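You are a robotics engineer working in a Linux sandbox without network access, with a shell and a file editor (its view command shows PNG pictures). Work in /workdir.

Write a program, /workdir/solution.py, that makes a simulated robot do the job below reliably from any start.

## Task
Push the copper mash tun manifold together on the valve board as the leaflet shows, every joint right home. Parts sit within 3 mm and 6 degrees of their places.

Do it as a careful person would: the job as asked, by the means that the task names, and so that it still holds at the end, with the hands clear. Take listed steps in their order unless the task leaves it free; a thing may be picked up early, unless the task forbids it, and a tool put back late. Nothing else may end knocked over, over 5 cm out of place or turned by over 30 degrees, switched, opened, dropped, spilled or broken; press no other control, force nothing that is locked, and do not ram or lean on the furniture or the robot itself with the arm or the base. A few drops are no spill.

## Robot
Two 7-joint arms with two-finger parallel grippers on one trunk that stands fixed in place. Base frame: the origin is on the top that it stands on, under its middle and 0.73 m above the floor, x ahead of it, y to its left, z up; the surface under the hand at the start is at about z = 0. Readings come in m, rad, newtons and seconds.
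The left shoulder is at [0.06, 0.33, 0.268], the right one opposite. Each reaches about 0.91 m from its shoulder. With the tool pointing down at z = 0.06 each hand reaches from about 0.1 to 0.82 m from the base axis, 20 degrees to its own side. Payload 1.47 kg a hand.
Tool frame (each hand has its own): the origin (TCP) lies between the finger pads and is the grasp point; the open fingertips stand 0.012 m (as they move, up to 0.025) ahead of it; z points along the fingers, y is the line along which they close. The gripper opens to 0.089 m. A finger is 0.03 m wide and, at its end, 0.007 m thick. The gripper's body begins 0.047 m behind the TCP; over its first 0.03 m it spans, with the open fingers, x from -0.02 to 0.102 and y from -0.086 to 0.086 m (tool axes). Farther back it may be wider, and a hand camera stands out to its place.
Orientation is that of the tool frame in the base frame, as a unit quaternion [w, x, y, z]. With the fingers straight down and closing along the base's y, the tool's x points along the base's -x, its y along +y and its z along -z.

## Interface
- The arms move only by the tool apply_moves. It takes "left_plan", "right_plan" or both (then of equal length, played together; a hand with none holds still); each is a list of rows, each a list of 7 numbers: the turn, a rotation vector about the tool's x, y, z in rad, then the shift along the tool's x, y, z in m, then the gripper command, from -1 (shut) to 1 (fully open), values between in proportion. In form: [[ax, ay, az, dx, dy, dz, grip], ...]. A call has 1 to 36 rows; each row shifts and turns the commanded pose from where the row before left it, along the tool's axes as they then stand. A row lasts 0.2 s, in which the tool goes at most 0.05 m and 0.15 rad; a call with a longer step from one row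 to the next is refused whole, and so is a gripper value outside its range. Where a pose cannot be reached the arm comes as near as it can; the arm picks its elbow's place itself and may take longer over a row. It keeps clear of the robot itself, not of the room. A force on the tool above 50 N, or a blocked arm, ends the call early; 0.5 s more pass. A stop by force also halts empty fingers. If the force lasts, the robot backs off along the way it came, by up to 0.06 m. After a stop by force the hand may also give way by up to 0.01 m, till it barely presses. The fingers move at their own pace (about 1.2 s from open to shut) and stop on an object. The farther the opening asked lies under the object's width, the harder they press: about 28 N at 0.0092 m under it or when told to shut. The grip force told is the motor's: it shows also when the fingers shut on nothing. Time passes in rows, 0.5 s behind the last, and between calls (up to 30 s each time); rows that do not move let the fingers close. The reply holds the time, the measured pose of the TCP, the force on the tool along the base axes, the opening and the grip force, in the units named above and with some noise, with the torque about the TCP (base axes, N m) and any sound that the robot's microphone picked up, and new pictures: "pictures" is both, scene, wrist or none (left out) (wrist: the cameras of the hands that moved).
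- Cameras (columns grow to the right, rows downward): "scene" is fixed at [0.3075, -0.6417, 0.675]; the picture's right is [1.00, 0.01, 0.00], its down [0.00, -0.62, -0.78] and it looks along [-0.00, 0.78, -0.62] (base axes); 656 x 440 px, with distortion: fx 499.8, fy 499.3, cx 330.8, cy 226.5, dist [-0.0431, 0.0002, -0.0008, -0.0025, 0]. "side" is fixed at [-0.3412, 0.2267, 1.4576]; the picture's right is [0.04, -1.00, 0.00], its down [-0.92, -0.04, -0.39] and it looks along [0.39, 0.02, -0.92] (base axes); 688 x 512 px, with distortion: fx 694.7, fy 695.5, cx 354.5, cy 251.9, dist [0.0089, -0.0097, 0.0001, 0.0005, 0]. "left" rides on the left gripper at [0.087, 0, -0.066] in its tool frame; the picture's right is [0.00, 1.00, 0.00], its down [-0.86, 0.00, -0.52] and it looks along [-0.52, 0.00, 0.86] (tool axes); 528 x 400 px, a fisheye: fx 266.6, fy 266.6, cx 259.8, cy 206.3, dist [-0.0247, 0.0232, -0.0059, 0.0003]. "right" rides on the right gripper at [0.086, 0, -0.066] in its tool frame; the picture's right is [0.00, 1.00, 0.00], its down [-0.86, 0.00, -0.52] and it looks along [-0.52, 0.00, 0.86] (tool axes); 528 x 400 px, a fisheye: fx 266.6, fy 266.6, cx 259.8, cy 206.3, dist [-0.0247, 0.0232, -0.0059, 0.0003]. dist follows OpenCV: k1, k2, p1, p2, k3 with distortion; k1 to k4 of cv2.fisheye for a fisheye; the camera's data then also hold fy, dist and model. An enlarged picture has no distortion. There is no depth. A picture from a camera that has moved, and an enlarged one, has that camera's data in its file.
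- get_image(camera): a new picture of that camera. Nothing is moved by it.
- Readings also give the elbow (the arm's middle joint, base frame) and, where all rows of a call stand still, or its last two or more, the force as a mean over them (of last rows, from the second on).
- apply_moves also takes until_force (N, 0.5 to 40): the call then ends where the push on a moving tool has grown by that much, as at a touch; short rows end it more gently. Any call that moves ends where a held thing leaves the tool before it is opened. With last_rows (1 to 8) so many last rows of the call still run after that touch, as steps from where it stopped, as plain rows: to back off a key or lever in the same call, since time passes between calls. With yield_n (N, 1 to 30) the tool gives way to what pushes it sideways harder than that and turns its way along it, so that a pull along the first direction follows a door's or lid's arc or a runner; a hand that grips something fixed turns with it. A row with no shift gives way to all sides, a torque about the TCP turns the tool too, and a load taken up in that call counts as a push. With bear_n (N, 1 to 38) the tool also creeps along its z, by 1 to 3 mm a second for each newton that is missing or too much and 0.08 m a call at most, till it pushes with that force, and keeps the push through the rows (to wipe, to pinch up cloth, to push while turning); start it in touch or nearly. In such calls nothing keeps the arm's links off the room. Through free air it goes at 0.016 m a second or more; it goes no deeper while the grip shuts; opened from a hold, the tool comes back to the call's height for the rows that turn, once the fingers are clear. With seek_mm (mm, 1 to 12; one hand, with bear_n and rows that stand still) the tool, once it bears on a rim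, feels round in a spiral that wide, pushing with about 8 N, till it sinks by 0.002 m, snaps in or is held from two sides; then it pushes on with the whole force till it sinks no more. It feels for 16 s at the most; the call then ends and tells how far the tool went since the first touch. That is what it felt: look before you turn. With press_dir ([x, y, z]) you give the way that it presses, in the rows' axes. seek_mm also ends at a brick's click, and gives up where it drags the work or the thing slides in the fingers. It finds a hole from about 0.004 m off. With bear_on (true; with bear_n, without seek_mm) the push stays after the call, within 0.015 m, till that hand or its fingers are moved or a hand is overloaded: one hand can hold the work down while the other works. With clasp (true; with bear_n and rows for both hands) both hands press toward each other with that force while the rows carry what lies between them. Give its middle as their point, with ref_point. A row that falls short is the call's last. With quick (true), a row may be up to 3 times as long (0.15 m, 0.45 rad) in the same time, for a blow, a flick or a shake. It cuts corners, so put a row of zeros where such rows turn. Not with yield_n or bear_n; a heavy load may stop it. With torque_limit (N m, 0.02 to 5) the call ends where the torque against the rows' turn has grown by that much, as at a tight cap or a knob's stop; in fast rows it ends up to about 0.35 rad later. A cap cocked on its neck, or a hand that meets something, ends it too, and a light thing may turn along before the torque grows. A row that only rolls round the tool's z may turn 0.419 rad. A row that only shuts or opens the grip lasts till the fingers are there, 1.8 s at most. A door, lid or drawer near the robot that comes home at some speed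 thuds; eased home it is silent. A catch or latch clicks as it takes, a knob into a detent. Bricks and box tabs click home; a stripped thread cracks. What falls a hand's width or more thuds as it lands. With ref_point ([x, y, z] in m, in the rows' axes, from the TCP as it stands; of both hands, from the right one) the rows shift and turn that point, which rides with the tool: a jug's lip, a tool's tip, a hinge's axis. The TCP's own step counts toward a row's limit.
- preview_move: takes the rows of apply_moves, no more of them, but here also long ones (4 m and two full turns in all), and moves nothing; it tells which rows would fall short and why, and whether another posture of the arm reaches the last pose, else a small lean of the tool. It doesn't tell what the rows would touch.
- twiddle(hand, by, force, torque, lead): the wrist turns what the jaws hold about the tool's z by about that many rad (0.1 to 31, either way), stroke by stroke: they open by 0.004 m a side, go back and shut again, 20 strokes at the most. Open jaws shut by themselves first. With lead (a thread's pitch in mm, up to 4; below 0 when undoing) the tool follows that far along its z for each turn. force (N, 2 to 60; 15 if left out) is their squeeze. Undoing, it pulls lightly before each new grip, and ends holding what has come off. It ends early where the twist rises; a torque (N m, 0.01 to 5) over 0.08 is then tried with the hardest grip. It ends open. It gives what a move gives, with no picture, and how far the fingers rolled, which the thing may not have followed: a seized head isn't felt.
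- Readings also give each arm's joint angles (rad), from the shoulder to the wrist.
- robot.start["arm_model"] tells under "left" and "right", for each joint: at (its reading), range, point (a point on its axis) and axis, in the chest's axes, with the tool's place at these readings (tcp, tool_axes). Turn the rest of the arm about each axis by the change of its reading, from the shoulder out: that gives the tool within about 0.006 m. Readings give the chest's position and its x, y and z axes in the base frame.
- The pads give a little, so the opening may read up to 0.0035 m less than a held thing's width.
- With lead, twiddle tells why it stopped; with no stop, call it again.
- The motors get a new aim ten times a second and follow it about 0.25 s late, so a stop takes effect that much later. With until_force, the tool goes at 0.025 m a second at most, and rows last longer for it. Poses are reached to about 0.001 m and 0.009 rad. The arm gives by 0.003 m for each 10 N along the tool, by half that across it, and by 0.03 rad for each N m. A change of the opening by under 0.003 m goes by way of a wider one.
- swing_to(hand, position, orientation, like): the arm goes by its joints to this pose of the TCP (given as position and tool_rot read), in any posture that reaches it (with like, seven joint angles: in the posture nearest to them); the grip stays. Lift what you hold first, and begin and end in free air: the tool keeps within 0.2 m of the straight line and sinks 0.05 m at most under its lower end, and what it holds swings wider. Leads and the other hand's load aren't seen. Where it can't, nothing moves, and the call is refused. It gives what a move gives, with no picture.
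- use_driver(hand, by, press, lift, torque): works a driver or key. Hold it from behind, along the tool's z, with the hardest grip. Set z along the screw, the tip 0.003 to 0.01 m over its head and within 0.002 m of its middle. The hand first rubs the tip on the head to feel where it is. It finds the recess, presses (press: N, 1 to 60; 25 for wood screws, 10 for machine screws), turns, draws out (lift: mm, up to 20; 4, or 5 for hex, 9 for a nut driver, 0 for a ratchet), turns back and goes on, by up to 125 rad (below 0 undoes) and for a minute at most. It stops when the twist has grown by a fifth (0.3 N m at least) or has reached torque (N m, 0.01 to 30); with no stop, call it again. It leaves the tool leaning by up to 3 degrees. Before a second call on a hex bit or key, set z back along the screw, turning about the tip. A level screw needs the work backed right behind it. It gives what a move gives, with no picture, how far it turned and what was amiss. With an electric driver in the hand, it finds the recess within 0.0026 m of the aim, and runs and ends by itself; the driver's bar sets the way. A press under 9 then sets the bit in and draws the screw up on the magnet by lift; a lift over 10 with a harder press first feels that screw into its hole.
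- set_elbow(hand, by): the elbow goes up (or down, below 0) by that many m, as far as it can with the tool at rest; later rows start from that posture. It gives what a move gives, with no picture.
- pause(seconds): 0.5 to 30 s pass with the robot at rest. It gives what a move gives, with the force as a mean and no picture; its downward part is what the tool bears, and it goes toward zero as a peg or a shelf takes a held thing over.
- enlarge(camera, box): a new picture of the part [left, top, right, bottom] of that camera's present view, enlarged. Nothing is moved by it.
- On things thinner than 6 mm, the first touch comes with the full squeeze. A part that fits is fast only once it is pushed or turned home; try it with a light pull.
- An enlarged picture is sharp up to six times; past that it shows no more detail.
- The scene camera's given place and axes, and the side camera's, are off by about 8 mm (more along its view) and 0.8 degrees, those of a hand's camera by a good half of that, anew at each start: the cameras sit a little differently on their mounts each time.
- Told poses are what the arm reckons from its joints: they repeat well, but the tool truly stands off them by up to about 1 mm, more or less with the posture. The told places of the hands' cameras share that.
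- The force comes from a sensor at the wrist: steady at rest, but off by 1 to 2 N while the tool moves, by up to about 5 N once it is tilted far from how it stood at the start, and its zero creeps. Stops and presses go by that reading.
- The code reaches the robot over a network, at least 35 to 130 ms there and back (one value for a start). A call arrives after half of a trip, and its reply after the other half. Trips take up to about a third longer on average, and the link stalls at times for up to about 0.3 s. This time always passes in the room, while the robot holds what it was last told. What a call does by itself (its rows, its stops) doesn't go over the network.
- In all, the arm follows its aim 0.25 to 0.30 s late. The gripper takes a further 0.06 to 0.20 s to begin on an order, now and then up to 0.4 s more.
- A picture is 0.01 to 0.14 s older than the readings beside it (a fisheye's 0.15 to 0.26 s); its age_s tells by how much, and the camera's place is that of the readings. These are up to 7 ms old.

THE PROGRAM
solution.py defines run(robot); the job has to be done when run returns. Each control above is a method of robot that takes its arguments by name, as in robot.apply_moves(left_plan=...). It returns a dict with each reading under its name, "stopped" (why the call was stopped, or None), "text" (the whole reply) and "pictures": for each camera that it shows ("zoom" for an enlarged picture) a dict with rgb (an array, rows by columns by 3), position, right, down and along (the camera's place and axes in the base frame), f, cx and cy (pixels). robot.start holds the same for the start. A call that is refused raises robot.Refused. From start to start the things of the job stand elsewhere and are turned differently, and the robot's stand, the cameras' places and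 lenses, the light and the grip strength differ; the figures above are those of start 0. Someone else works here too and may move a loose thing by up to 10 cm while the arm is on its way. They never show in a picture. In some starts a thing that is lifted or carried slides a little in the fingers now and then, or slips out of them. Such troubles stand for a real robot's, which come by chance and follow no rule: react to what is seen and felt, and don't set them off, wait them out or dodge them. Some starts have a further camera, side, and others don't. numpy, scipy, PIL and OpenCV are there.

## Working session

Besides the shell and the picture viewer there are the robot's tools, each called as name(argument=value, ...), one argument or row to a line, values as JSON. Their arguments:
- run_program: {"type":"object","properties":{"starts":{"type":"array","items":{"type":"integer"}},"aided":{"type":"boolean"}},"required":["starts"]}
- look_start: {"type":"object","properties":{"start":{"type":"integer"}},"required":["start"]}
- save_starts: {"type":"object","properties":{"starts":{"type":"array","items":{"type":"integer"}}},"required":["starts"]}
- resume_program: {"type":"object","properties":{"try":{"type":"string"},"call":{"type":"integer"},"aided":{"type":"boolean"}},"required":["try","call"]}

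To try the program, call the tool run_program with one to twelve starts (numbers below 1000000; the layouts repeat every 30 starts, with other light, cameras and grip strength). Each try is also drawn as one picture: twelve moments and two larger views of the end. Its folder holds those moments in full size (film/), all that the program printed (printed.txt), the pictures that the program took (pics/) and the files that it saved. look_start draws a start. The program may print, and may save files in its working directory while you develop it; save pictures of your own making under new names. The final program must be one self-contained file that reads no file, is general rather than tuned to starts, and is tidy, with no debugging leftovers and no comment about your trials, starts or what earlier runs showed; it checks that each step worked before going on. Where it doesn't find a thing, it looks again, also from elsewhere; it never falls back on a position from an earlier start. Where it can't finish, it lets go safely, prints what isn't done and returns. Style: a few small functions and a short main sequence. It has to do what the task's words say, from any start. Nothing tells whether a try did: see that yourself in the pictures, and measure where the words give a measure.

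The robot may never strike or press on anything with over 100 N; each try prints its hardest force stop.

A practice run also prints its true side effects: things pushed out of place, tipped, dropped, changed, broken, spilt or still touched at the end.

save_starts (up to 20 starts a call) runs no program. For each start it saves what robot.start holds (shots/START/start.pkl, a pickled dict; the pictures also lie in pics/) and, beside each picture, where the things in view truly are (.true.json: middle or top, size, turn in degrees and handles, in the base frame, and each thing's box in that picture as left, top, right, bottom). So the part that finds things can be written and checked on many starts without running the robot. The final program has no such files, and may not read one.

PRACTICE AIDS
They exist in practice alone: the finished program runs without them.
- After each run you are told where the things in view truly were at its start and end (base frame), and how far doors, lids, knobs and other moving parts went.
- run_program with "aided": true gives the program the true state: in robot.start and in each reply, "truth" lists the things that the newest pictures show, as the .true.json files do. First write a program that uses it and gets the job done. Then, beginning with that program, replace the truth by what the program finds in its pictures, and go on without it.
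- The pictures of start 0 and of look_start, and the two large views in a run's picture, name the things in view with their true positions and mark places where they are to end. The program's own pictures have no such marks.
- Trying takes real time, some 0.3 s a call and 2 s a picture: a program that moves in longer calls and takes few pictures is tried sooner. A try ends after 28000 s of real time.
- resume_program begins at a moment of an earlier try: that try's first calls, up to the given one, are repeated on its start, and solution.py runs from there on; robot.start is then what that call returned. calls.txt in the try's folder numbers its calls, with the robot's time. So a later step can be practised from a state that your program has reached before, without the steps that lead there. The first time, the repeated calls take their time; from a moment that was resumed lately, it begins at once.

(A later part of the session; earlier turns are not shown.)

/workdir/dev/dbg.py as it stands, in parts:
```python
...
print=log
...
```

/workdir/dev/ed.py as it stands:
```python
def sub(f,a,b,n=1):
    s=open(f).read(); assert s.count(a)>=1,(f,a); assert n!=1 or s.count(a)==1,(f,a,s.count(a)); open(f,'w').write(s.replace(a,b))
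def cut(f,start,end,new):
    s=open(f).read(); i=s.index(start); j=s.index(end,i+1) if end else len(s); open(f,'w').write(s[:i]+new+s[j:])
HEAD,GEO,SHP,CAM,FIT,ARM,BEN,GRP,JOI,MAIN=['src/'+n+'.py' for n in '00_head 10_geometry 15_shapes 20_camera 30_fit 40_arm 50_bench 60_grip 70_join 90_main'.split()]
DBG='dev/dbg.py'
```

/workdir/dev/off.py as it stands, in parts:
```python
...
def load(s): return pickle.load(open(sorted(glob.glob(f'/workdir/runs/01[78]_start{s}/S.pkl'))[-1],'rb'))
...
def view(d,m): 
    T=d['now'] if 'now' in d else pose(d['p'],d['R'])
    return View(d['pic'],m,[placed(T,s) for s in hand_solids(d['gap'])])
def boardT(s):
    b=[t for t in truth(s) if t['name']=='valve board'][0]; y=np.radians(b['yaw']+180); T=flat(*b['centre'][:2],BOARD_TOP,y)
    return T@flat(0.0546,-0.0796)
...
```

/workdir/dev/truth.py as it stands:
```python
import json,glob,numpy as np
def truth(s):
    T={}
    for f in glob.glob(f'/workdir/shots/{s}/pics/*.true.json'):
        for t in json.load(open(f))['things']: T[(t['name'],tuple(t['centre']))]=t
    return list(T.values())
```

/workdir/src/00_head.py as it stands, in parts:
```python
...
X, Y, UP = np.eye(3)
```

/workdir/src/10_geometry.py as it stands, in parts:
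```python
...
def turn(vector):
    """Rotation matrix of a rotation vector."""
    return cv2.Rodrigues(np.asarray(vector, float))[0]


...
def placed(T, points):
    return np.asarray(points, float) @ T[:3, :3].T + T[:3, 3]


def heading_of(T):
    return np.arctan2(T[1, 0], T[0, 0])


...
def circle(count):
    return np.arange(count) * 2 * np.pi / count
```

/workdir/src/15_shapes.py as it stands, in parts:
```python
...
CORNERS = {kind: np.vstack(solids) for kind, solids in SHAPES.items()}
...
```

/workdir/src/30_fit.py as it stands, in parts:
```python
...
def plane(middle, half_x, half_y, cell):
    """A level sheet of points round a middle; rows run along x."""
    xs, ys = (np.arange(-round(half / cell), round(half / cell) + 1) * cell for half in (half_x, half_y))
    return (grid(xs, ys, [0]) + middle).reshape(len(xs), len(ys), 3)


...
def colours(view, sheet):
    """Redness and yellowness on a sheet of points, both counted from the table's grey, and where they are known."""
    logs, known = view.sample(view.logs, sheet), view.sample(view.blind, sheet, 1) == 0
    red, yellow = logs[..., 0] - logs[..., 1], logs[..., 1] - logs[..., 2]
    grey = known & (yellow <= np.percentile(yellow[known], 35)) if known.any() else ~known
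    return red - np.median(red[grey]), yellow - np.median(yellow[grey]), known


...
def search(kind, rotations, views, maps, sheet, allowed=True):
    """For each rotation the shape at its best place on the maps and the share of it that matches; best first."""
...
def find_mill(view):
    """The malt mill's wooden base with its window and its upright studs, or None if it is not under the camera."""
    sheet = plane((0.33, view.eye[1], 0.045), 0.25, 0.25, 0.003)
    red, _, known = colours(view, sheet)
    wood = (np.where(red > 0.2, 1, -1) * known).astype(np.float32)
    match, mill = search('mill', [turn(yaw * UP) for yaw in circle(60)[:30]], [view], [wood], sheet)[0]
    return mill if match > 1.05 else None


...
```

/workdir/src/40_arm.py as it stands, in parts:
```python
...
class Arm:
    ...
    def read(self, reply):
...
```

```bash
cd /workdir && cat dev/dbg.py dev/mk.sh dev/off.py dev/t15.py dev/t11.py dev/t13.py
```

```text
# ================= dev wrapper
import pickle,time,os,traceback,builtins
np.set_printoptions(precision=4,suppress=True,linewidth=200)
D=dict(t=0,truth=[],n=0,calls=0,t0=time.time())
def log(*a):
    with open('log.txt','a') as f: builtins.print(f"[{D['calls']} {D['t']:.0f}s]",*a,file=f)
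print=log
def mm(v): return np.round(np.asarray(v)*1e3,1)
class Spy:
    def __init__(s,r): s._r=r; s.start=r.start; s.Refused=r.Refused; s.note(r.start); D['start']=r.start
    def note(s,r):
        D['t']=r.get('time',D['t']); t=r.get('truth')
        if t: D['truth']=t.get('things',t) if isinstance(t,dict) else t
        for t in D['truth']:
            if t['name']=='valve board': D['board']=true_T(t)
    def __getattr__(s,n):
        f=getattr(s._r,n)
        def g(**k):
            D['calls']+=1
            try: r=f(**k)
            except s.Refused as e: log('  REFUSED',n,str(e)[:200]); raise
            s.note(r)
            if r.get('stopped'): log('  stop:',r['stopped'].replace('apply_moves stopped','').replace('the force on the tool changed by as much as was asked','FORCE').split(';')[0][:110])
            return r
        return g
def true_T(t):
    kind=t['name'].replace('copper ',''); yaw=t['yaw']+{'tee':180,'elbow':180,'short pipe':0,'valve board':180}.get(kind,90)
    T=flat(*t['centre'],np.radians(yaw))
    if kind=='valve board': return at_height(T,BOARD_TOP)@flat(0.0546,-0.0796)
    return T@flat(-0.00875*(kind=='elbow'),-0.00875*(kind in FITTINGS))
def versus(p):
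    c=placed(p.T,(0.00875*(p.kind=='elbow'),0.00875*(p.kind in FITTINGS),0))
    if not D['truth']: return ''
    t=min(D['truth'],key=lambda t:norm(np.array(t['centre'])-c))
    return f"| {t['name']} err {mm(c-t['centre'])} dyaw {(np.degrees(heading_of(p.T)-heading_of(true_T(t)))+180)%360-180:.1f} ttilt {t['tilt']}"
def show(p): return f"{p.kind} {p.place.round(4)} yaw {np.degrees(heading_of(p.T)):.0f} tilt {np.degrees(p.tilt):.1f} q {getattr(p,'quality',0):.2f} {versus(p)}" if p else None
def draw(v,things,tag):
    im=v.rgb[...,::-1].copy()
    for t in things:
        p,n=v.outline(t.solids(),[],0.005 if t.kind=='board' else 0.001)
        for x,y in v.pixels(p): cv2.circle(im,(int(x*16),int(y*16)),10,(0,255,0),-1,cv2.LINE_AA,4)
    os.makedirs('dbg',exist_ok=True); cv2.imwrite(f"dbg/{D['calls']:04d}_{tag}.jpg",im)
def wrap(owner,name,after):
    f=owner[name] if isinstance(owner,dict) else getattr(owner,name)
    def g(*a,**k):
        t=time.process_time(); r=f(*a,**k); after(r,time.process_time()-t,*a,**k); return r
    owner.__setitem__(name,g) if isinstance(owner,dict) else setattr(owner,name,g)
def _rec(r,dt,views,point,reach,others):
    if r or dt>0.1: log(f'  recognise{len(views)} {dt:.1f}s',show(r) or point.round(3))
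    if len(views)>1 or (not r and dt>0.1): draw(views[0],[r] if r else [],'rec')
    if len(views)>1 and (not r or r.quality<0.75): pickle.dump(([{k:x for k,x in v.__dict__.items() if k not in('logs','redness','brightness','blind')} for v in views],point,reach,[(o.kind,o.T) for o in others]),open(f"dbg/{D['calls']:04d}_rec.pkl",'wb'))
wrap(globals(),'recognise',_rec)
def _cal(r,dt,b,arm):
    t=[t for t in D['truth'] if t['name']=='valve board']
    log('calibrated',arm.name,mm(arm.mount),'board',b.board.place,np.degrees(heading_of(b.board.T)).round(2),'err',t and mm(b.board.place-true_T(t[0])[:3,3]),'leaflet',b.leaflet.place)
wrap(Bench,'calibrate',_cal)
def _fly(r,dt,b,arm,goal):
    q=arm.posture(goal)
    if q is not None and np.abs(q-arm.joints).max()>0.25: log('  posture differs',arm.name,q.round(2),arm.joints.round(2))
wrap(Bench,'fly',_fly)
def _con(r,dt,thing,view,others,*a,**k):
    t=Thing(thing.kind,thing.T); g,n=refine(t,[view],PLANAR,[o for o in others if o is not thing],(0.8,))[0]
    log('  confirmed',r,thing.kind,f'{g*1e3:.0f}/{n*1e3:.0f} {dt:.1f}s',versus(thing) if thing.kind in PARTS else '')
    if not r or g<0.7*n: draw(view,[thing],'con_'+thing.kind[:4])
wrap(globals(),'confirmed',_con)
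def board_truth():
    return D.get('board')
def table(b):
    B=board_truth(); out=[]
    if B is not None: B=flat(*placed(B,(-0.0546,0.0796,0)),heading_of(b.board.T))@flat(0.0546,-0.0796)
    for n,p in sorted(b.fitted.items()):
        if n not in b.telling(): continue
        t=min(D['truth'],key=lambda t:apart(true_T(t),p.T)) if D['truth'] else None
        s=f"{n}:{mm(b.drift(n)@b.board.T[:3,:2])}"
        if t and B is not None and apart(true_T(t),p.T)<0.012:
            s+=f"T{mm((inv(B)@true_T(t)-STEPS[n].seat)[:2,3])}"
        out.append(s)
    return ' '.join(out).replace('[ ','[').replace('  ',' ')
def checkpoint(b):
    arms={a.name:{k:v for k,v in a.__dict__.items() if k not in('robot','fisheye','cargo')} for a in b.both}
    th=lambda t:(t.kind,t.T)
    os.makedirs('ck',exist_ok=True)
    pickle.dump(dict(arms=arms,order=[a.name for a in b.arms],board=th(b.board),leaflet=th(b.leaflet),mill=b.mill and th(b.mill),loose=[th(t) for t in b.loose],fitted={n:th(t) for n,t in b.fitted.items()},start=D['start'],calls=D['calls']),open(f"ck/{D['calls']}.pkl",'wb'))
def _join(r,dt,b,part,n,j): log('JOINED',n,j.hold.arm.name,j.side,round(j.cost,2),table(b)); checkpoint(b)
wrap(globals(),'join',_join)
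def _fetch(r,dt,b,part,hold,T): log('FETCHED',part.kind,(inv(b.board.T)@b.loose[-1].T)[:3,3]); checkpoint(b)
wrap(globals(),'fetch',_fetch)
wrap(globals(),'plan_fetch',lambda r,dt,b,part,n:log(f'  plan {dt:.1f}s',r and f'{r[0].arm.name} cost {r[0].cost:.2f} w {r[0].width:.3f} z {r[0].T[:3,2].round(2)} lay z {r[1][:3,2].round(2)}'))
wrap(globals(),'shove',lambda r,dt,b,part,arm,s,g:log('SHOVED',arm.name,part.kind,part.place,(g-s)[:3,3],s[:3,2]))
def _prep(r,dt,b): log('PREPARED',[a.name for a in b.arms],len(b.loose),'mill',b.mill and (b.mill.place-b.centre()).round(3)); checkpoint(b)
wrap(globals(),'prepare',_prep)
if 'RESUME' in globals():
    ck=pickle.load(open(RESUME,'rb')); _init=Bench.__init__
    def init(b,robot):
        now=robot.start; robot.start=ck['start']; _init(b,robot); robot.start=now; D['start']=ck['start']; D['calls']=ck['calls']
        for a in b.both: a.__dict__.update(ck['arms'][a.name]); a.still=False
        b.arms=[a for n in ck['order'] for a in b.both if a.name==n]
        b.board,b.leaflet=Thing(*ck['board']),Thing(*ck['leaflet']); b.mill=ck.get('mill') and Thing(*ck['mill']); b.loose=[Thing(*t) for t in ck['loose']]; b.fitted={n:Thing(*t) for n,t in ck['fitted'].items()}
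    Bench.__init__=init; prepare=lambda b:None
def _pr(r,dt,b,n,tol):
    if r: log('ADJUSTED',n,'fault',mm(b.fault(n)),table(b)); checkpoint(b)
wrap(globals(),'put_right',_pr)
wrap(Bench,'measure',lambda r,dt,b,n:log('  measured',n,mm(b.drift(n)@b.board.T[:3,:2]),'fault',mm(b.fault(n)),b.busy.name))
def _car(r,dt,b,arm,goal):
    q=arm.posture(arm.now)
    log(f'  carried {dt:.1f}s','' if q is None or np.abs(q-arm.joints).max()<0.3 else f'posture differs {q.round(2)} {arm.joints.round(2)}')
wrap(globals(),'carry',_car)
def _asm(r,dt,b):
    log('FINISHED',table(b))
    B=board_truth()
    if B is not None:
        B=flat(*placed(B,(-0.0546,0.0796,0)),heading_of(b.board.T))@flat(0.0546,-0.0796); b.busy.robot.get_image(camera='scene')
        E=[(min(apart(true_T(t),B@s.seat) for t in D['truth'] if t['name'].endswith(s.kind))) for s in STEPS]
        log('TRUE errors',mm(E),'worst',mm(max(E)))
wrap(globals(),'assemble',_asm)
def _creep(r,dt,arm,*poses,**k):
    if arm.cargo and k.get('until_force'): log('    creep miss',mm((inv(poses[-1])@arm.now)[:3,3]),'F',(arm.now[:3,:3].T@arm.force).round(1))
wrap(Arm,'creep',_creep)
_run=run
def run(robot):
    try: _run(Spy(robot))
    except Exception: log(traceback.format_exc())
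    log('END real',round(time.time()-D['t0']),'cpu',round(time.process_time()))
cd /workdir; cat src/[0-9]*.py $* dev/dbg.py > solution.py; python3 -m py_compile solution.py
import glob,pickle,sys,os,time
for f in sorted(glob.glob('/workdir/src/[0-9]*.py')): exec(compile(open(f).read(),f,'exec'))
np.set_printoptions(precision=4,suppress=True,linewidth=170)
def load(s): return pickle.load(open(sorted(glob.glob(f'/workdir/runs/01[78]_start{s}/S.pkl'))[-1],'rb'))
sys.path.insert(0,'/workdir/dev')
from truth import truth
def view(d,m): 
    T=d['now'] if 'now' in d else pose(d['p'],d['R'])
    return View(d['pic'],m,[placed(T,s) for s in hand_solids(d['gap'])])
def boardT(s):
    b=[t for t in truth(s) if t['name']=='valve board'][0]; y=np.radians(b['yaw']+180); T=flat(*b['centre'][:2],BOARD_TOP,y)
    return T@flat(0.0546,-0.0796)
def calib(s,S,h,tags=('first','cal','survey')):
    m=np.zeros(6); V=[view(d,m) for d in S if d['hand']==h and d['tag'] in tags]
    b=Thing('board',boardT(s)); q=refine(b,V,PLANAR,reaches=(12,10,8,6,4,3,2,2,1.5,1.5),mount=m)
    return m,b,V,q
import json
def pic(f):
    d=json.load(open(f+'.json')); d['rgb']=cv2.imread(f+'.png')[...,::-1].copy(); return d
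def draw(v,things,k=1,others=()):
    im=cv2.resize(v.rgb[...,::-1].copy(),None,fx=k,fy=k,interpolation=cv2.INTER_CUBIC)
    for t in things:
        p,n=v.outline(t.solids(),[],0.005 if t.kind=='board' else 0.0007)
        for x,y in (v.pixels(p)+0.5)*k-0.5: cv2.circle(im,(int(x*16),int(y*16)),12,(0,255,0),-1,cv2.LINE_AA,4)
    return im
def sheet_of(ims,cols,size,out='/tmp/m.png'):
    cells=[]
    for im in ims:
        k=size/max(im.shape[:2]); im=cv2.resize(im,None,fx=k,fy=k,interpolation=cv2.INTER_AREA); c=np.zeros((size,size,3),np.uint8); c[:im.shape[0],:im.shape[1]]=im[:size,:size]; cells.append(c)
    while len(cells)%cols: cells.append(np.zeros_like(cells[0]))
    cv2.imwrite(out,np.vstack([np.hstack(cells[i:i+cols]) for i in range(0,len(cells),cols)]))
exec(open('/workdir/dev/t14.py').read().split("if __name__")[0])
from scipy.optimize import least_squares
def meas(s,sel):
    C=pickle.load(open(f'runs/025_start{s}/C.pkl','rb')); S=[d for d in C['S'] if d['hand']==C['arm'] and sel(d)]
    m=C['mount'].copy(); B=Thing('board',C['board'])
    others=[Thing('valve',B.T),Thing('stub',B.T@flat(z=AXIS)),Thing('leaflet',C['leaflet'])]+[Thing(*t) for t in C['loose']]
    V=[view(d,m) for d in S]; refine(B,V,PLANAR,others,(3,2,2,1.5,1.5),m); out=[]
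    for v in V:
        p,n=v.outline(B.solids(),solids_of(others),0.005)
        k=(np.sum((v.pixels(p-(0,0,0.005))-v.pixels(p))*n,1)<0)&(unit(v.eye-p)[:,2]>0.45); p,n=p[k],n[k]
        if len(p)<5: continue
        f,h=v.edges(p,n,0.002,False); L=placed(inv(B.T),p)
        side=np.argmin(np.abs(np.column_stack([L[:,0]+0.249,L[:,0]-0.1398,L[:,1]+0.0318,L[:,1]-0.191])),1)
        out.append((v,L,n,f,h,side))
    return m,B,out
OUT=np.array([[-1,0,0],[1,0,0],[0,-1,0],[0,1,0]])
def solve(m,B,out,free):
    def res(x):
        T=B.T@flat(x[6],x[7],0,x[8]); R=[]
        for v,L,n,f,h,side in out:
            v.correct(m+x[:6]); e=np.where(side<2,x[9],x[10])*free[0]; p=placed(T,L+OUT[side]*e[:,None])
            R.append(h*(np.sum((f-v.pixels(p))*n,1)-x[11]*free[1]))
        return np.r_[np.concatenate(R),x[9:]*1e-3]
    r=least_squares(res,np.zeros(12),loss='cauchy',f_scale=0.4,x_scale=[1e-3]*11+[1])
    print('   free',free,'dmount',mm(r.x[:6]),'grow x,y mm',mm(r.x[9:11]),'px',r.x[11].round(2),'cost',round(r.cost,1),'n',len(r.fun),'z',mm((m+r.x[:6])[:3]@inv(out[0][0].told[:3,:3].T@np.eye(3)).T@UP))
for s in (9,6,4):
    for name,sel in (('cal',lambda d:d['tag']=='cal' and d['now'][2,3]<0.3),('all fish',lambda d:(d['tag']=='cal' or 'board' in d['tag']) and d['now'][2,3]<0.3 and 'model' in d['pic']),('zoom',lambda d:'board' in d['tag'] and 'model' not in d['pic'])):
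        m,B,out=meas(s,sel); print(s,name,mm(m))
        for free in ((0,0),(1,0),(0,1)): solve(m,B,out,free)
exec(open('/workdir/dev/off.py').read())
def true_T(t):
    kind=t['name'].replace('copper ',''); yaw=t['yaw']+{'tee':180,'elbow':180,'short pipe':0,'valve board':180}.get(kind,90)
    T=flat(*t['centre'],np.radians(yaw))
    return T@flat(-0.00875*(kind=='elbow'),-0.00875*(kind in FITTINGS))
def bench_of(s):
    class R: start=pickle.load(open(f'/workdir/shots/{s}/start.pkl','rb'))
    b=Bench(R); b.board=Thing('board',boardT(s)); c=b.centre(); b.leaflet=Thing('leaflet',flat(0.53,c[1]))
    for a in b.both: a.wall=c[1]+ELBOW_ROOM
    b.arms=sorted(b.both,key=lambda a:a.distance(c))
    b.loose=[Thing(t['name'].replace('copper ',''),true_T(t)) for t in truth(s) if t['name']!='valve board']
    return b
if __name__=='__main__':
  for s in range(20):
    b=bench_of(s)
    for p in b.loose:
        h=next(holds(b,p,GRIPS[p.kind],(0,0.3,-0.3,0.55,-0.55,-0.7,0.8,1.05)),None); r=min(a.distance(p.place) for a in b.both)
        if not h or h.cost>1.3 or r<0.135: print(s,len(b.loose),p.kind,p.place.round(3),'r',r.round(3),h and (h.arm.name,h.arm.distance(p.place).round(2),round(h.cost,2),'lean',np.arcsin(h.T[2,0]).round(2),'j4',h.arm.posture(h.T)[3].round(2)))
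exec(open('/workdir/dev/t11.py').read().split("if __name__")[0])
for s in map(int,sys.argv[1:]) if sys.argv[1:] else range(20):
    b=bench_of(s); worst=0
    for n,step in enumerate(STEPS):
        p=min((p for p in b.loose if p.kind==step.kind),key=lambda p:norm(p.place-b.centre()))
        t=time.time(); w=plan_fetch(b,p,n); dt=time.time()-t; worst=max(worst,dt)
        if w:
            place=Thing(p.kind,w[1]@inv(w[0].T)@p.T); j=plan_join(b,place,n,p); loc=inv(b.board.T)@place.T
        if not w or not j or w[0].cost>1.3 or j.cost>1.7: print(s,n,p.kind,p.place.round(3),f'{dt:.1f}s',w and (w[0].arm.name,round(w[0].cost,2),w[0].width,loc[:2,3].round(3),round(heading_of(loc),1),j and (j.hold.arm.name,j.side,round(j.hold.cost,2),round(j.cost,2))))
        if not w: t=time.time(); v=plan_shove(b,p); print('   shove',round(time.time()-t,1),v and (v[0].name,(v[2]-v[1])[:3,3],v[1][:3,2],v[1][:3,3]))
        b.loose.remove(p); b.fitted[n]=Thing(p.kind,b.board.T@step.seat)
    print('  ',s,'worst',round(worst,1),flush=True)
```

```bash
cd /workdir && ls runs | tail -30; ls runs/01[78]_start*/S.pkl; cat > dev/t16.py <<'E'
exec(open('/workdir/dev/off.py').read())
def fm(view):
    sheet = plane((0.33, view.eye[1], 0.045), 0.25, 0.25, 0.003)
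    red, _, known = colours(view, sheet)
    wood = (np.where(red > 0.2, 1, -1) * known).astype(np.float32)
    match, mill = search('mill', [turn(yaw * UP) for yaw in circle(60)[:30]], [view], [wood], sheet)[0]
    local=placed(inv(mill.T),sheet); win=(abs(local[...,0])<0.018)&(abs(local[...,1])<0.038)
    return match,mill,wood[win].mean()
for f in sorted(glob.glob('runs/01[78]_start*/S.pkl')):
    s=int(f.split('start')[1].split('/')[0]); S=pickle.load(open(f,'rb')); c=placed(boardT(s),CORNERS['board'].mean(0))
    for d in S:
        if d['tag']=='survey':
            v=view(d,np.zeros(6)); m,mill,w=fm(v)
            if m>0.8: print(s,d['hand'],(v.eye-c).round(2),round(m,2),(mill.place-c).round(2),round(np.degrees(heading_of(mill.T))),round(w,2))
E
python3 dev/t16.py
```

```text
011_start0
012_start5
013_start5
014_start5
015_start5
016_start5
017_start0
017_start16
017_start8
017_start9
018_start0
018_start16
018_start8
018_start9
019_start0
019_start8
019_start9
020_start0
020_start8
020_start9
021_start4
022_start8
023_start4
024_start0
024_start6
024_start8
024_start9
025_start4
025_start6
025_start9
runs/017_start0/S.pkl
runs/017_start16/S.pkl
runs/017_start8/S.pkl
runs/017_start9/S.pkl
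0 left [-0.02  0.3   0.38] 0.95 [0.04 0.32 0.03] 0 1.0
0 left [-0.01  0.5   0.38] 0.94 [0.04 0.35 0.03] 0 0.93
0 right [-0.02 -0.3   0.38] 0.93 [-0.04 -0.33  0.03] 0 1.0
0 right [-0.02 -0.5   0.38] 1.16 [ 0.01 -0.58  0.03] 0 -1.0
16 left [-0.02  0.1   0.38] 0.9 [0.03 0.28 0.03] 90 1.0
16 left [-0.02  0.3   0.38] 0.94 [0.02 0.34 0.03] 90 1.0
16 left [-0.02  0.5   0.38] 0.94 [-0.04  0.34  0.03] 0 1.0
16 right [-0.02 -0.3   0.38] 0.94 [-0.04 -0.33  0.03] 0 1.0
16 right [-0.02 -0.5   0.38] 1.1 [ 0.01 -0.6   0.03] 0 -0.92
8 left [-0.02  0.29  0.38] 0.94 [0.01 0.33 0.03] 90 1.0
8 left [-0.03  0.5   0.38] 0.96 [-0.04  0.39  0.03] 90 1.0
8 right [-0.03 -0.3   0.38] 0.96 [-0.05 -0.31  0.03] 0 1.0
8 right [-0.03 -0.5   0.38] 1.05 [-0.   -0.57  0.03] 0 -0.85
9 left [-0.01  0.1   0.38] 0.85 [-0.02  0.29  0.03] 90 1.0
9 left [-0.01  0.3   0.38] 0.93 [0.04 0.31 0.03] 0 1.0
9 left [-0.01  0.5   0.38] 0.93 [-0.03  0.35  0.03] 0 1.0
9 right [-0.01 -0.1   0.38] 0.84 [-0.03 -0.29  0.03] 90 1.0
9 right [-0.01 -0.3   0.38] 0.92 [ 0.03 -0.34  0.03] 90 1.0
9 right [-0.01 -0.5   0.38] 1.11 [ 0.02 -0.59  0.03] 0 -0.93
```

```bash
cd /workdir && python3 - <<'E'
exec(open('dev/ed.py').read())
sub(FIT,"""    return mill if match > 1.05 else None
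""","""    window = np.all(abs(placed(inv(mill.T), sheet)[..., :2]) < (0.018, 0.038), 2)
    return mill if match > 0.95 and wood[window].mean() < -0.5 else None
""")
E
sh dev/mk.sh
```

```text
(no output)
```

run_program(
  starts=[0,6,8,9],
  aided=true,
)

```text
start 0: the program ran to its end; ended at 1142 s after 819 calls; force stops 0; side effects: none; picture: runs/026_start0/film.png
truly, at the start (base frame, m): valve board middle [0.346, 0.245, 0.028], turned -90.0 degrees; drilled pipe middle [0.402, 0.748, 0.011], turned 76.0 degrees; stop end middle [0.515, 0.548, 0.014], turned -62.0 degrees; drilled pipe middle [0.388, 0.605, 0.02], turned -90.0 degrees; stop end middle [0.133, 0.502, 0.014], turned -32.0 degrees; drilled pipe middle [0.388, 0.553, 0.02], turned -90.0 degrees; stop end middle [0.25, 0.733, 0.014], turned 50.0 degrees; drilled pipe middle [0.173, 0.55, 0.011], turned 167.0 degrees; stop end middle [0.204, 0.661, 0.014], turned 33.0 degrees; copper tee middle [0.347, 0.012, 0.023], turned -173.0 degrees; short pipe middle [0.374, -0.128, 0.02], turned 80.0 degrees; copper tee middle [0.144, -0.183, 0.014], turned 18.0 degrees; short pipe middle [0.124, 0.176, 0.011], turned 151.0 degrees; copper tee middle [0.143, 0.03, 0.014], turned -76.0 degrees; short pipe middle [0.51, -0.086, 0.011], turned -7.0 degrees; copper elbow middle [0.346, -0.208, 0.017], turned -125.0 degrees
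truly, at the end (base frame, m): valve board middle [0.346, 0.245, 0.028], turned -90.0 degrees; drilled pipe middle [0.402, 0.748, 0.011], turned 76.0 degrees; stop end middle [0.515, 0.548, 0.014], turned -62.0 degrees; drilled pipe middle [0.388, 0.605, 0.02], turned -90.0 degrees; stop end middle [0.133, 0.502, 0.014], turned -32.0 degrees; drilled pipe middle [0.315, 0.417, 0.028], turned -90.0 degrees; stop end middle [0.25, 0.733, 0.014], turned 50.0 degrees; drilled pipe middle [0.173, 0.55, 0.011], turned 167.0 degrees; stop end middle [0.204, 0.661, 0.014], turned 33.0 degrees; copper tee middle [0.418, 0.3, 0.031], turned -90.0 degrees; short pipe middle [0.426, 0.114, 0.03], turned -90.0 degrees; copper tee middle [0.417, 0.152, 0.031], turned -91.0 degrees; short pipe middle [0.426, 0.263, 0.03], turned -90.0 degrees; copper tee middle [0.417, 0.226, 0.031], turned -90.0 degrees; short pipe middle [0.426, 0.189, 0.03], turned -90.0 degrees; copper elbow middle [0.417, 0.085, 0.031], turned 1.0 degrees

start 6: the program ran to its end; ended at 1301 s after 755 calls; force stops 96, the hardest at 88 N; side effects: none; picture: runs/026_start6/film.png
truly, at the start (base frame, m): valve board middle [0.328, -0.263, 0.028], turned -93.0 degrees; drilled pipe middle [0.319, 0.259, 0.011], turned -123.0 degrees; stop end middle [0.102, 0.123, 0.014], turned 133.0 degrees; drilled pipe middle [0.397, 0.091, 0.02], turned -88.0 degrees; stop end middle [0.171, -0.18, 0.014], turned -31.0 degrees; drilled pipe middle [0.399, 0.039, 0.02], turned -88.0 degrees; stop end middle [0.118, -0.03, 0.014], turned 98.0 degrees; drilled pipe middle [0.444, -0.01, 0.02], turned 93.0 degrees; stop end middle [0.185, 0.013, 0.014], turned -118.0 degrees; copper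 tee middle [0.327, -0.574, 0.023], turned -163.0 degrees; short pipe middle [0.1, -0.44, 0.011], turned 163.0 degrees; copper tee middle [0.155, -0.711, 0.014], turned -31.0 degrees; short pipe middle [0.094, -0.589, 0.011], turned 87.0 degrees; copper tee middle [0.518, -0.589, 0.014], turned 23.0 degrees; short pipe middle [0.449, -0.518, 0.02], turned 25.0 degrees; copper elbow middle [0.516, -0.694, 0.014], turned 78.0 degrees
truly, at the end (base frame, m): valve board middle [0.472, 0.298, 0.052], turned -86.0 degrees; drilled pipe middle [0.419, 0.489, 0.006], turned 90.0 degrees; stop end middle [0.102, 0.123, 0.014], turned 133.0 degrees; stop end middle [0.171, -0.18, 0.014], turned -31.0 degrees; drilled pipe middle [0.433, 0.139, 0.02], turned -97.0 degrees; stop end middle [0.118, -0.03, 0.014], turned 98.0 degrees; drilled pipe middle [0.476, 0.104, 0.02], turned -82.0 degrees; stop end middle [0.185, 0.013, 0.014], turned -118.0 degrees; copper tee middle [0.54, 0.358, 0.053], turned -84.0 degrees; short pipe middle [0.1, -0.44, 0.011], turned 163.0 degrees; copper tee middle [0.155, -0.711, 0.014], turned -31.0 degrees; short pipe middle [0.094, -0.589, 0.011], turned 87.0 degrees; copper tee middle [0.44, -0.072, 0.014], turned -89.0 degrees; short pipe middle [0.454, 0.33, 0.05], turned 94.0 degrees; copper elbow middle [0.516, -0.694, 0.014], turned 78.0 degrees

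start 8: the program ran to its end; ended at 1717 s after 1189 calls; force stops 0; side effects: none; picture: runs/026_start8/film.png
truly, at the start (base frame, m): valve board middle [0.355, -0.27, 0.028], turned 89.0 degrees; drilled pipe middle [0.408, 0.219, 0.017], turned 0.0 degrees; stop end middle [0.499, 0.142, 0.014], turned 33.0 degrees; drilled pipe middle [0.388, 0.105, 0.02], turned -90.0 degrees; stop end middle [0.173, 0.231, 0.014], turned -9.0 degrees; drilled pipe middle [0.14, -0.014, 0.011], turned 139.0 degrees; stop end middle [0.304, 0.065, 0.023], turned -113.0 degrees; drilled pipe middle [0.368, -0.062, 0.011], turned -91.0 degrees; stop end middle [0.521, -0.008, 0.014], turned -87.0 degrees; copper tee middle [0.137, -0.237, 0.014], turned -128.0 degrees; short pipe middle [0.391, -0.555, 0.02], turned 161.0 degrees; copper tee middle [0.515, -0.674, 0.014], turned 92.0 degrees; short pipe middle [0.518, -0.549, 0.011], turned -163.0 degrees; copper tee middle [0.063, -0.436, 0.014], turned 21.0 degrees; short pipe middle [0.349, -0.643, 0.02], turned 73.0 degrees; copper elbow middle [0.117, -0.601, 0.014], turned 50.0 degrees
truly, at the end (base frame, m): valve board middle [0.355, -0.27, 0.028], turned 89.0 degrees; drilled pipe middle [0.408, 0.219, 0.017], turned 0.0 degrees; stop end middle [0.499, 0.142, 0.014], turned 33.0 degrees; drilled pipe middle [0.388, -0.441, 0.028], turned -91.0 degrees; stop end middle [0.173, 0.231, 0.014], turned -9.0 degrees; drilled pipe middle [0.367, -0.249, 0.03], turned -91.0 degrees; stop end middle [0.304, 0.065, 0.023], turned -113.0 degrees; drilled pipe middle [0.37, -0.325, 0.03], turned -91.0 degrees; stop end middle [0.521, -0.008, 0.014], turned -87.0 degrees; copper tee middle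 [0.283, -0.324, 0.031], turned 89.0 degrees; short pipe middle [0.274, -0.286, 0.03], turned 89.0 degrees; copper tee middle [0.285, -0.174, 0.031], turned 88.0 degrees; short pipe middle [0.275, -0.211, 0.03], turned -91.0 degrees; copper tee middle [0.283, -0.249, 0.031], turned 90.0 degrees; short pipe middle [0.277, -0.137, 0.03], turned -92.0 degrees; copper elbow middle [0.286, -0.108, 0.031], turned 89.0 degrees

start 9: the program ran to its end; ended at 1407 s after 1034 calls; force stops 0; side effects: none; picture: runs/026_start9/film.png
truly, at the start (base frame, m): valve board middle [0.337, 0.054, 0.028], turned -90.0 degrees; drilled pipe middle [0.425, 0.552, 0.011], turned 63.0 degrees; stop end middle [0.308, 0.337, 0.023], turned -94.0 degrees; drilled pipe middle [0.388, 0.405, 0.02], turned -90.0 degrees; stop end middle [0.059, 0.254, 0.014], turned 166.0 degrees; drilled pipe middle [0.114, 0.514, 0.011], turned 26.0 degrees; stop end middle [0.357, 0.461, 0.023], turned 70.0 degrees; drilled pipe middle [0.457, 0.355, 0.02], turned 97.0 degrees; stop end middle [0.067, 0.086, 0.014], turned -46.0 degrees; copper tee middle [0.351, -0.367, 0.023], turned -142.0 degrees; short pipe middle [0.129, 0.017, 0.011], turned 64.0 degrees; copper tee middle [0.241, -0.397, 0.014], turned 0.0 degrees; short pipe middle [0.453, -0.182, 0.02], turned 90.0 degrees; copper tee middle [0.514, -0.277, 0.014], turned 76.0 degrees; short pipe middle [0.079, -0.121, 0.011], turned 27.0 degrees; copper elbow middle [0.316, -0.193, 0.023], turned -41.0 degrees
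truly, at the end (base frame, m): valve board middle [0.337, 0.054, 0.028], turned -90.0 degrees; drilled pipe middle [0.33, -0.117, 0.03], turned -90.0 degrees; stop end middle [0.308, 0.335, 0.023], turned -94.0 degrees; drilled pipe middle [0.328, 0.033, 0.03], turned 91.0 degrees; stop end middle [-0.003, 0.175, 0.014], turned 154.0 degrees; drilled pipe middle [0.33, -0.042, 0.03], turned 90.0 degrees; stop end middle [0.358, 0.46, 0.023], turned 70.0 degrees; drilled pipe middle [0.328, 0.108, 0.03], turned 91.0 degrees; stop end middle [0.258, 0.107, 0.031], turned -90.0 degrees; copper tee middle [0.409, 0.034, 0.031], turned -89.0 degrees; short pipe middle [0.419, -0.004, 0.03], turned -88.0 degrees; copper tee middle [0.411, -0.042, 0.031], turned -89.0 degrees; short pipe middle [0.418, 0.071, 0.03], turned 90.0 degrees; copper tee middle [0.409, 0.109, 0.031], turned -90.0 degrees; short pipe middle [0.419, -0.08, 0.03], turned -91.0 degrees; copper elbow middle [0.41, -0.108, 0.031], turned -91.0 degrees
```

```bash
cd /workdir; for s in 0 6 8 9; do echo == $s; grep -E "With [0-9]+ parts|JOINED|ADJUSTED|FINISHED|TRUE|Trace|Error|END|SHOVED|PREP|Not done|REFUSED" runs/026_start$s/log.txt | cut -c1-170 | head -60; done
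```

```text
== 0
[98 121s] PREPARED ['left', 'right'] 15 mill [ 0.008 -0.581  0.029]
[157 211s] JOINED 0 left 1 0.63 0:[0.5 -0.5]T[-0.6 -0.1]
[165 226s]   REFUSED swing_to it found no way there; nothing moved
[167 228s]   REFUSED swing_to it found no way there; nothing moved
[167 228s] With 1 parts fitted: the right hand cannot get there.
[231 314s] JOINED 1 left 1 0.89 0:[1.3 -0.8]T[0.4 -0.1] 1:[0.6 -0.3]T[0.9 -0.4]
[293 394s] JOINED 2 left 1 0.63 0:[1.5 -0.7]T[0.5 -1.1] 2:[0.9 0.2]T[1.5 -0.2]
[355 476s] JOINED 3 left 1 0.89 0:[1.5 -0.7]T[0.4 -1.2] 2:[1.3 -0.8]T[1.4 -1.1] 3:[0.7 -0.8]T[-0.1 -1.4]
[356 476s]   REFUSED swing_to it found no way there; nothing moved
[358 479s]   REFUSED swing_to it found no way there; nothing moved
[366 497s]   REFUSED swing_to it found no way there; nothing moved
[368 504s]   REFUSED swing_to it found no way there; nothing moved
[368 504s] With 4 parts fitted: the left hand cannot get there.
[382 524s]   REFUSED swing_to it found no way there; nothing moved
[384 525s]   REFUSED swing_to it found no way there; nothing moved
[384 525s] With 4 parts fitted: the left hand cannot get there.
[455 615s] JOINED 4 left 1 0.63 0:[1.5 -0.7]T[0.4 -1.2] 2:[1.1 -0.7]T[1.4 -0.1] 4:[1.7 -0.1]T[1.4 -0.1]
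[517 696s] JOINED 5 left 1 0.89 0:[1.5 -0.7]T[0.3 -1.2] 2:[1.1 -0.7]T[1.3 -0.1] 4:[2.2 -0.1]T[2.2 -0. ] 5:[1. 0.]T[-0.2 0.8]
[602 830s] JOINED 6 left 1 0.62 0:[1.5 -0.7]T[0.3 -1.2] 2:[1.1 -0.7]T[1.3 -0.1] 4:[2. -0.1]T[2.1 -0. ] 6:[2.2 -0.7]
[643 886s] With 7 parts fitted: the drilled pipe has slipped.
[656 902s] With 7 parts fitted: no camera gets near enough.
[665 913s] With 7 parts fitted: no camera gets near enough.
[674 926s] With 7 parts fitted: no camera gets near enough.
[683 940s] With 7 parts fitted: no camera gets near enough.
[692 953s] With 7 parts fitted: no camera gets near enough.
[701 966s] With 7 parts fitted: no camera gets near enough.
[710 980s] With 7 parts fitted: no camera gets near enough.
[719 993s] With 7 parts fitted: no camera gets near enough.
[728 1006s] With 7 parts fitted: no camera gets near enough.
[737 1020s] With 7 parts fitted: no camera gets near enough.
[746 1033s] With 7 parts fitted: no camera gets near enough.
[755 1046s] With 7 parts fitted: no camera gets near enough.
[764 1060s] With 7 parts fitted: no camera gets near enough.
[773 1073s] With 7 parts fitted: no camera gets near enough.
[782 1086s] With 7 parts fitted: no camera gets near enough.
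[791 1099s] With 7 parts fitted: no camera gets near enough.
[800 1113s] With 7 parts fitted: no camera gets near enough.
[809 1126s] With 7 parts fitted: no camera gets near enough.
[818 1140s] Not done: the next part could not be fitted. 7 of 15 parts are fitted.
[819 1142s] END real 885 cpu 87
== 6
[98 131s] PREPARED ['right', 'left'] 16 mill [ 0.028 -0.574  0.029]
[157 221s] JOINED 0 right 1 0.63 0:[0.5 0.2]T[-0.1 -0.6]
[219 311s] JOINED 1 right 1 0.89 0:[-0.3 0.4]T[-0.2 -0.7] 1:[0.7 0.9]T[-1.3 0.3]
[260 369s] With 2 parts fitted: the tee has slipped.
[390 573s] With 2 parts fitted: the tee has slipped.
[412 614s] With 2 parts fitted: the tee is no longer where it was.
[437 653s] With 2 parts fitted: the left hand was held up on its way.
[466 738s] With 2 parts fitted: the left hand was held up on its way.
[498 798s] With 2 parts fitted: the left hand was held up on its way.
[528 863s] With 2 parts fitted: the tee has slipped.
[553 908s] With 2 parts fitted: the left hand was held up on its way.
[580 948s] With 2 parts fitted: the left hand was held up on its way.
[604 985s] With 2 parts fitted: the tee is no longer where it was.
[623 1024s] With 2 parts fitted: a finger landed on something.
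[635 1045s] With 2 parts fitted: the tee is no longer where it was.
[647 1073s] With 2 parts fitted: the tee is no longer where it was.
[659 1102s] With 2 parts fitted: the tee is no longer where it was.
[683 1152s] With 2 parts fitted: the tee has slipped.
[697 1177s] With 2 parts fitted: the tee is no longer where it was.
[708 1200s] With 2 parts fitted: the tee is no longer where it was.
[719 1222s] With 2 parts fitted: the tee is no longer where it was.
[742 1267s] With 2 parts fitted: the left hand was held up on its way.
[754 1280s] Not done: the next part could not be fitted. 2 of 15 parts are fitted.
[755 1301s] END real 1128 cpu 316
== 8
[101 127s] PREPARED ['right', 'left'] 15 mill [-0.    -0.562  0.029]
[159 219s] JOINED 0 right -1 0.95 0:[-0.5 -0.1]T[-1.3 -0.2]
[220 296s] JOINED 1 right -1 1.3 0:[1. -0.4]T[0.9 -1.1] 1:[0.6 -1. ]T[-0.6 -2.1]
[233 315s] With 2 parts fitted: a finger landed on something.
[300 405s] JOINED 2 right -1 0.71 0:[1.2 -0.3]T[0.9 -1.1] 2:[-0.1 0. ]T[-0.3 -0.5]
[360 482s] JOINED 3 right 1 0.89 0:[1.2 -0.3]T[0.7 -1.2] 2:[1. -0.]T[1.7 -0.5] 3:[1.3 -0.1]T[1.3 -0.4]
[422 569s] JOINED 4 right 1 0.63 0:[1.2 -0.3]T[0.6 -1.2] 2:[0.6 0. ]T[1.6 -0.5] 4:[0.4 -1. ]T[0.6 -1.8]
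[484 654s] JOINED 5 right 1 0.89 0:[1.2 -0.3]T[0.7 -1.2] 2:[0.6 0. ]T[1.7 -0.5] 4:[0.5 -0.5]T[1.5 -0.9] 5:[0.9 0.2]T[0.3 -0.8]
[546 737s] JOINED 6 right -1 0.63 0:[1.2 -0.3]T[0.7 -1.2] 2:[0.6 0. ]T[1.7 -0.5] 4:[0.9 -0.5]T[1.5 -0.8] 6:[1.5 -0.2]T[1.9 -1. ]
[558 766s] SHOVED right drilled pipe [ 0.4173 -0.0623  0.0098] [ 0.056  -0.0008  0.    ] [-0. -0. -1.]
[570 809s] SHOVED right drilled pipe [ 0.2858 -0.0614  0.0072] [-0.136   0.0023  0.    ] [ 0.  0. -1.]
[660 940s] JOINED 7 right 1 1.75 0:[0.5 -0.1]T[0.8 -0.2] 2:[0.6 0. ]T[0.6 -0.5] 4:[0.9 -0.5]T[1.5 -0.8] 6:[1.5 -0.2]T[1.9 -0.9] 7:[-0.1 -0.4]T[0.2 4. ]
[726 1038s] With 8 parts fitted: the drilled pipe is not in its joint.
[783 1097s] ADJUSTED 7 fault 5.2 0:[0.2 -0.4]T[0.7 -1.2] 2:[-0.4 -0.7]T[1. -1.5] 4:[0.1 -0.5]T[0.5 -0.8] 6:[0.9 -0.3]T[0.9 -1. ] 7:[-0.6 -6. ]T[0.3 -0.9]
[808 1121s] ADJUSTED 7 fault 1.9 0:[0.5 -0.3]T[0.6 -0.2] 2:[-0.4 -0.7]T[0.9 -1.5] 4:[0.1 -0.5]T[0.5 -0.8] 6:[0.9 -0.3]T[0.9 -0.9] 7:[0.3 1.1]T[0.1 6. ]
[1188 1715s] Not done: the next part could not be fitted. 8 of 15 parts are fitted.
[1189 1717s] END real 1390 cpu 230
== 9
[100 129s] PREPARED ['left', 'right'] 15 mill [ 0.02  -0.589  0.029]
[118 159s] With 0 parts fitted: the tee has slipped.
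[172 230s] JOINED 0 left 1 0.53 0:[1. -0.3]T[0.1 -0.4]
[234 318s] JOINED 1 left 1 0.89 0:[1. -0.8]T[0. -1.4] 1:[0.6 -0.9]T[-1.5 -0.5]
[297 406s] JOINED 2 left 1 0.63 0:[1.1 -0.8]T[-0. -0.4] 2:[1.5 -0.4]T[1. -0.]
[358 487s] JOINED 3 left 1 0.89 0:[1.1 -0.8]T[-0.1 -0.5] 2:[1.1 -0.4]T[0.9 -0. ] 3:[0.4 -0.1]T[-0.6 -0.1]
[422 576s] JOINED 4 left 1 0.63 0:[1.1 -0.8]T[-0. -0.4] 2:[1.5 -0.3]T[1. -0.] 4:[1.1 -0.6]T[-0. -0.6]
[484 660s] JOINED 5 left 1 0.89 0:[1.1 -0.8]T[-0.2 -0.5] 2:[1.5 -0.3]T[0.8 -1. ] 4:[1.9 -0.6]T[0.8 -0.5] 5:[0.2 -0.7]T[-0.7 -0.5]
[544 738s] JOINED 6 left 1 0.63 0:[1.1 -0.8]T[-0.1 -0.5] 2:[1.5 -0.3]T[0.9 -1. ] 4:[1.9 -0.7]T[1.9 -0.6] 6:[1.9 -0. ]T[1.2 0.9]
[605 817s] JOINED 7 left 1 1.27 0:[-0. -0.6]T[-0.8 -1.4] 2:[1.5 -0.3]T[-0.1 -1. ] 4:[1.9 -0.7]T[0.9 -0.6] 6:[1.9 -0. ]T[1.2 0.8] 7:[-1. -1.6]T[-1.6 -1.2]
[666 900s] JOINED 8 left 1 1.29 0:[-0. -0.6]T[0.4 -1.5] 2:[-0.3 -3.8]T[-1. -4.] 4:[1.9 -0.7]T[-0.6 -2.6] 6:[1.9 -0. ]T[-0.1 1.2] 7:[-1. -1.6]T[-1.5 -1.2] 8:[-1.1 -4.7]T[-
[693 926s] ADJUSTED 2 fault 1.5 0:[0.6 -0.7]T[-0.1 -1.5] 2:[-0.2 -1.2]T[0.1 -1. ] 4:[1.9 -0.7]T[-1.2 -1.6] 6:[1.9 -0. ]T[-0.1 1.2] 7:[-1. -1.6]T[-0.5 -1.2] 8:[-1.1 -4.7]T
[759 1019s] JOINED 9 left 1 1.27 0:[0.6 -0.7]T[-0.1 -1.5] 2:[-0.2 -1.2]T[0. -1.] 4:[-1.1 -2.2]T[-1. -2.5] 6:[1.9 -0. ]T[-1.3 0.5] 7:[-1. -1.6]T[-0.5 -1.3] 8:[-1.2 -2.3]T[
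[819 1106s] JOINED 10 left 1 1.01 0:[0.6 -0.7]T[-0.1 -1.5] 2:[-0.2 -1.2]T[0. -1.] 4:[-1.1 -2.2]T[-1. -2.5] 6:[-1. -1.2]T[-1. -0.9] 7:[-1. -1.6]T[-0.5 -1.2] 8:[-1.2 -2.3]T
[881 1192s] JOINED 11 left 1 0.47 0:[0.8 -0.8]T[-0.1 -1.5] 2:[-0.2 -1.2]T[0.1 -1. ] 4:[-1.1 -2.2]T[-1. -2.6] 6:[-1. -1.2]T[-1. -0.9] 8:[-1.2 -2.3]T[-0.5 -0.8] 9:[-1.5 -3.
[883 1194s]   REFUSED swing_to it found no way there; nothing moved
[885 1196s]   REFUSED swing_to it found no way there; nothing moved
[892 1205s] With 12 parts fitted: no grip on the stop end is free.
[902 1225s] With 12 parts fitted: no grip on the stop end is free.
[912 1246s] With 12 parts fitted: no grip on the stop end is free.
[925 1282s] With 12 parts fitted: the hand met something on its way down.
[938 1295s] With 12 parts fitted: the left hand cannot get there.
[950 1310s] With 12 parts fitted: the left hand cannot get there.
[956 1317s] With 12 parts fitted: the left hand cannot get there.
[962 1324s] With 12 parts fitted: the left hand cannot get there.
[968 1330s] With 12 parts fitted: the left hand cannot get there.
[974 1338s] With 12 parts fitted: the left hand cannot get there.
[980 1344s] With 12 parts fitted: the left hand cannot get there.
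[986 1352s] With 12 parts fitted: the left hand cannot get there.
[992 1359s] With 12 parts fitted: the left hand cannot get there.
[998 1366s] With 12 parts fitted: the left hand cannot get there.
[1004 1372s] With 12 parts fitted: the left hand cannot get there.
[1010 1379s] With 12 parts fitted: the left hand cannot get there.
[1016 1386s] With 12 parts fitted: the left hand cannot get there.
[1022 1393s] With 12 parts fitted: the left hand cannot get there.
[1028 1400s] With 12 parts fitted: the left hand cannot get there.
[1034 1407s] With 12 parts fitted: the left hand cannot get there.
[1034 1407s] Not done: the next part could not be fitted. 12 of 15 parts are fitted.
[1034 1407s] END real 1166 cpu 140
```

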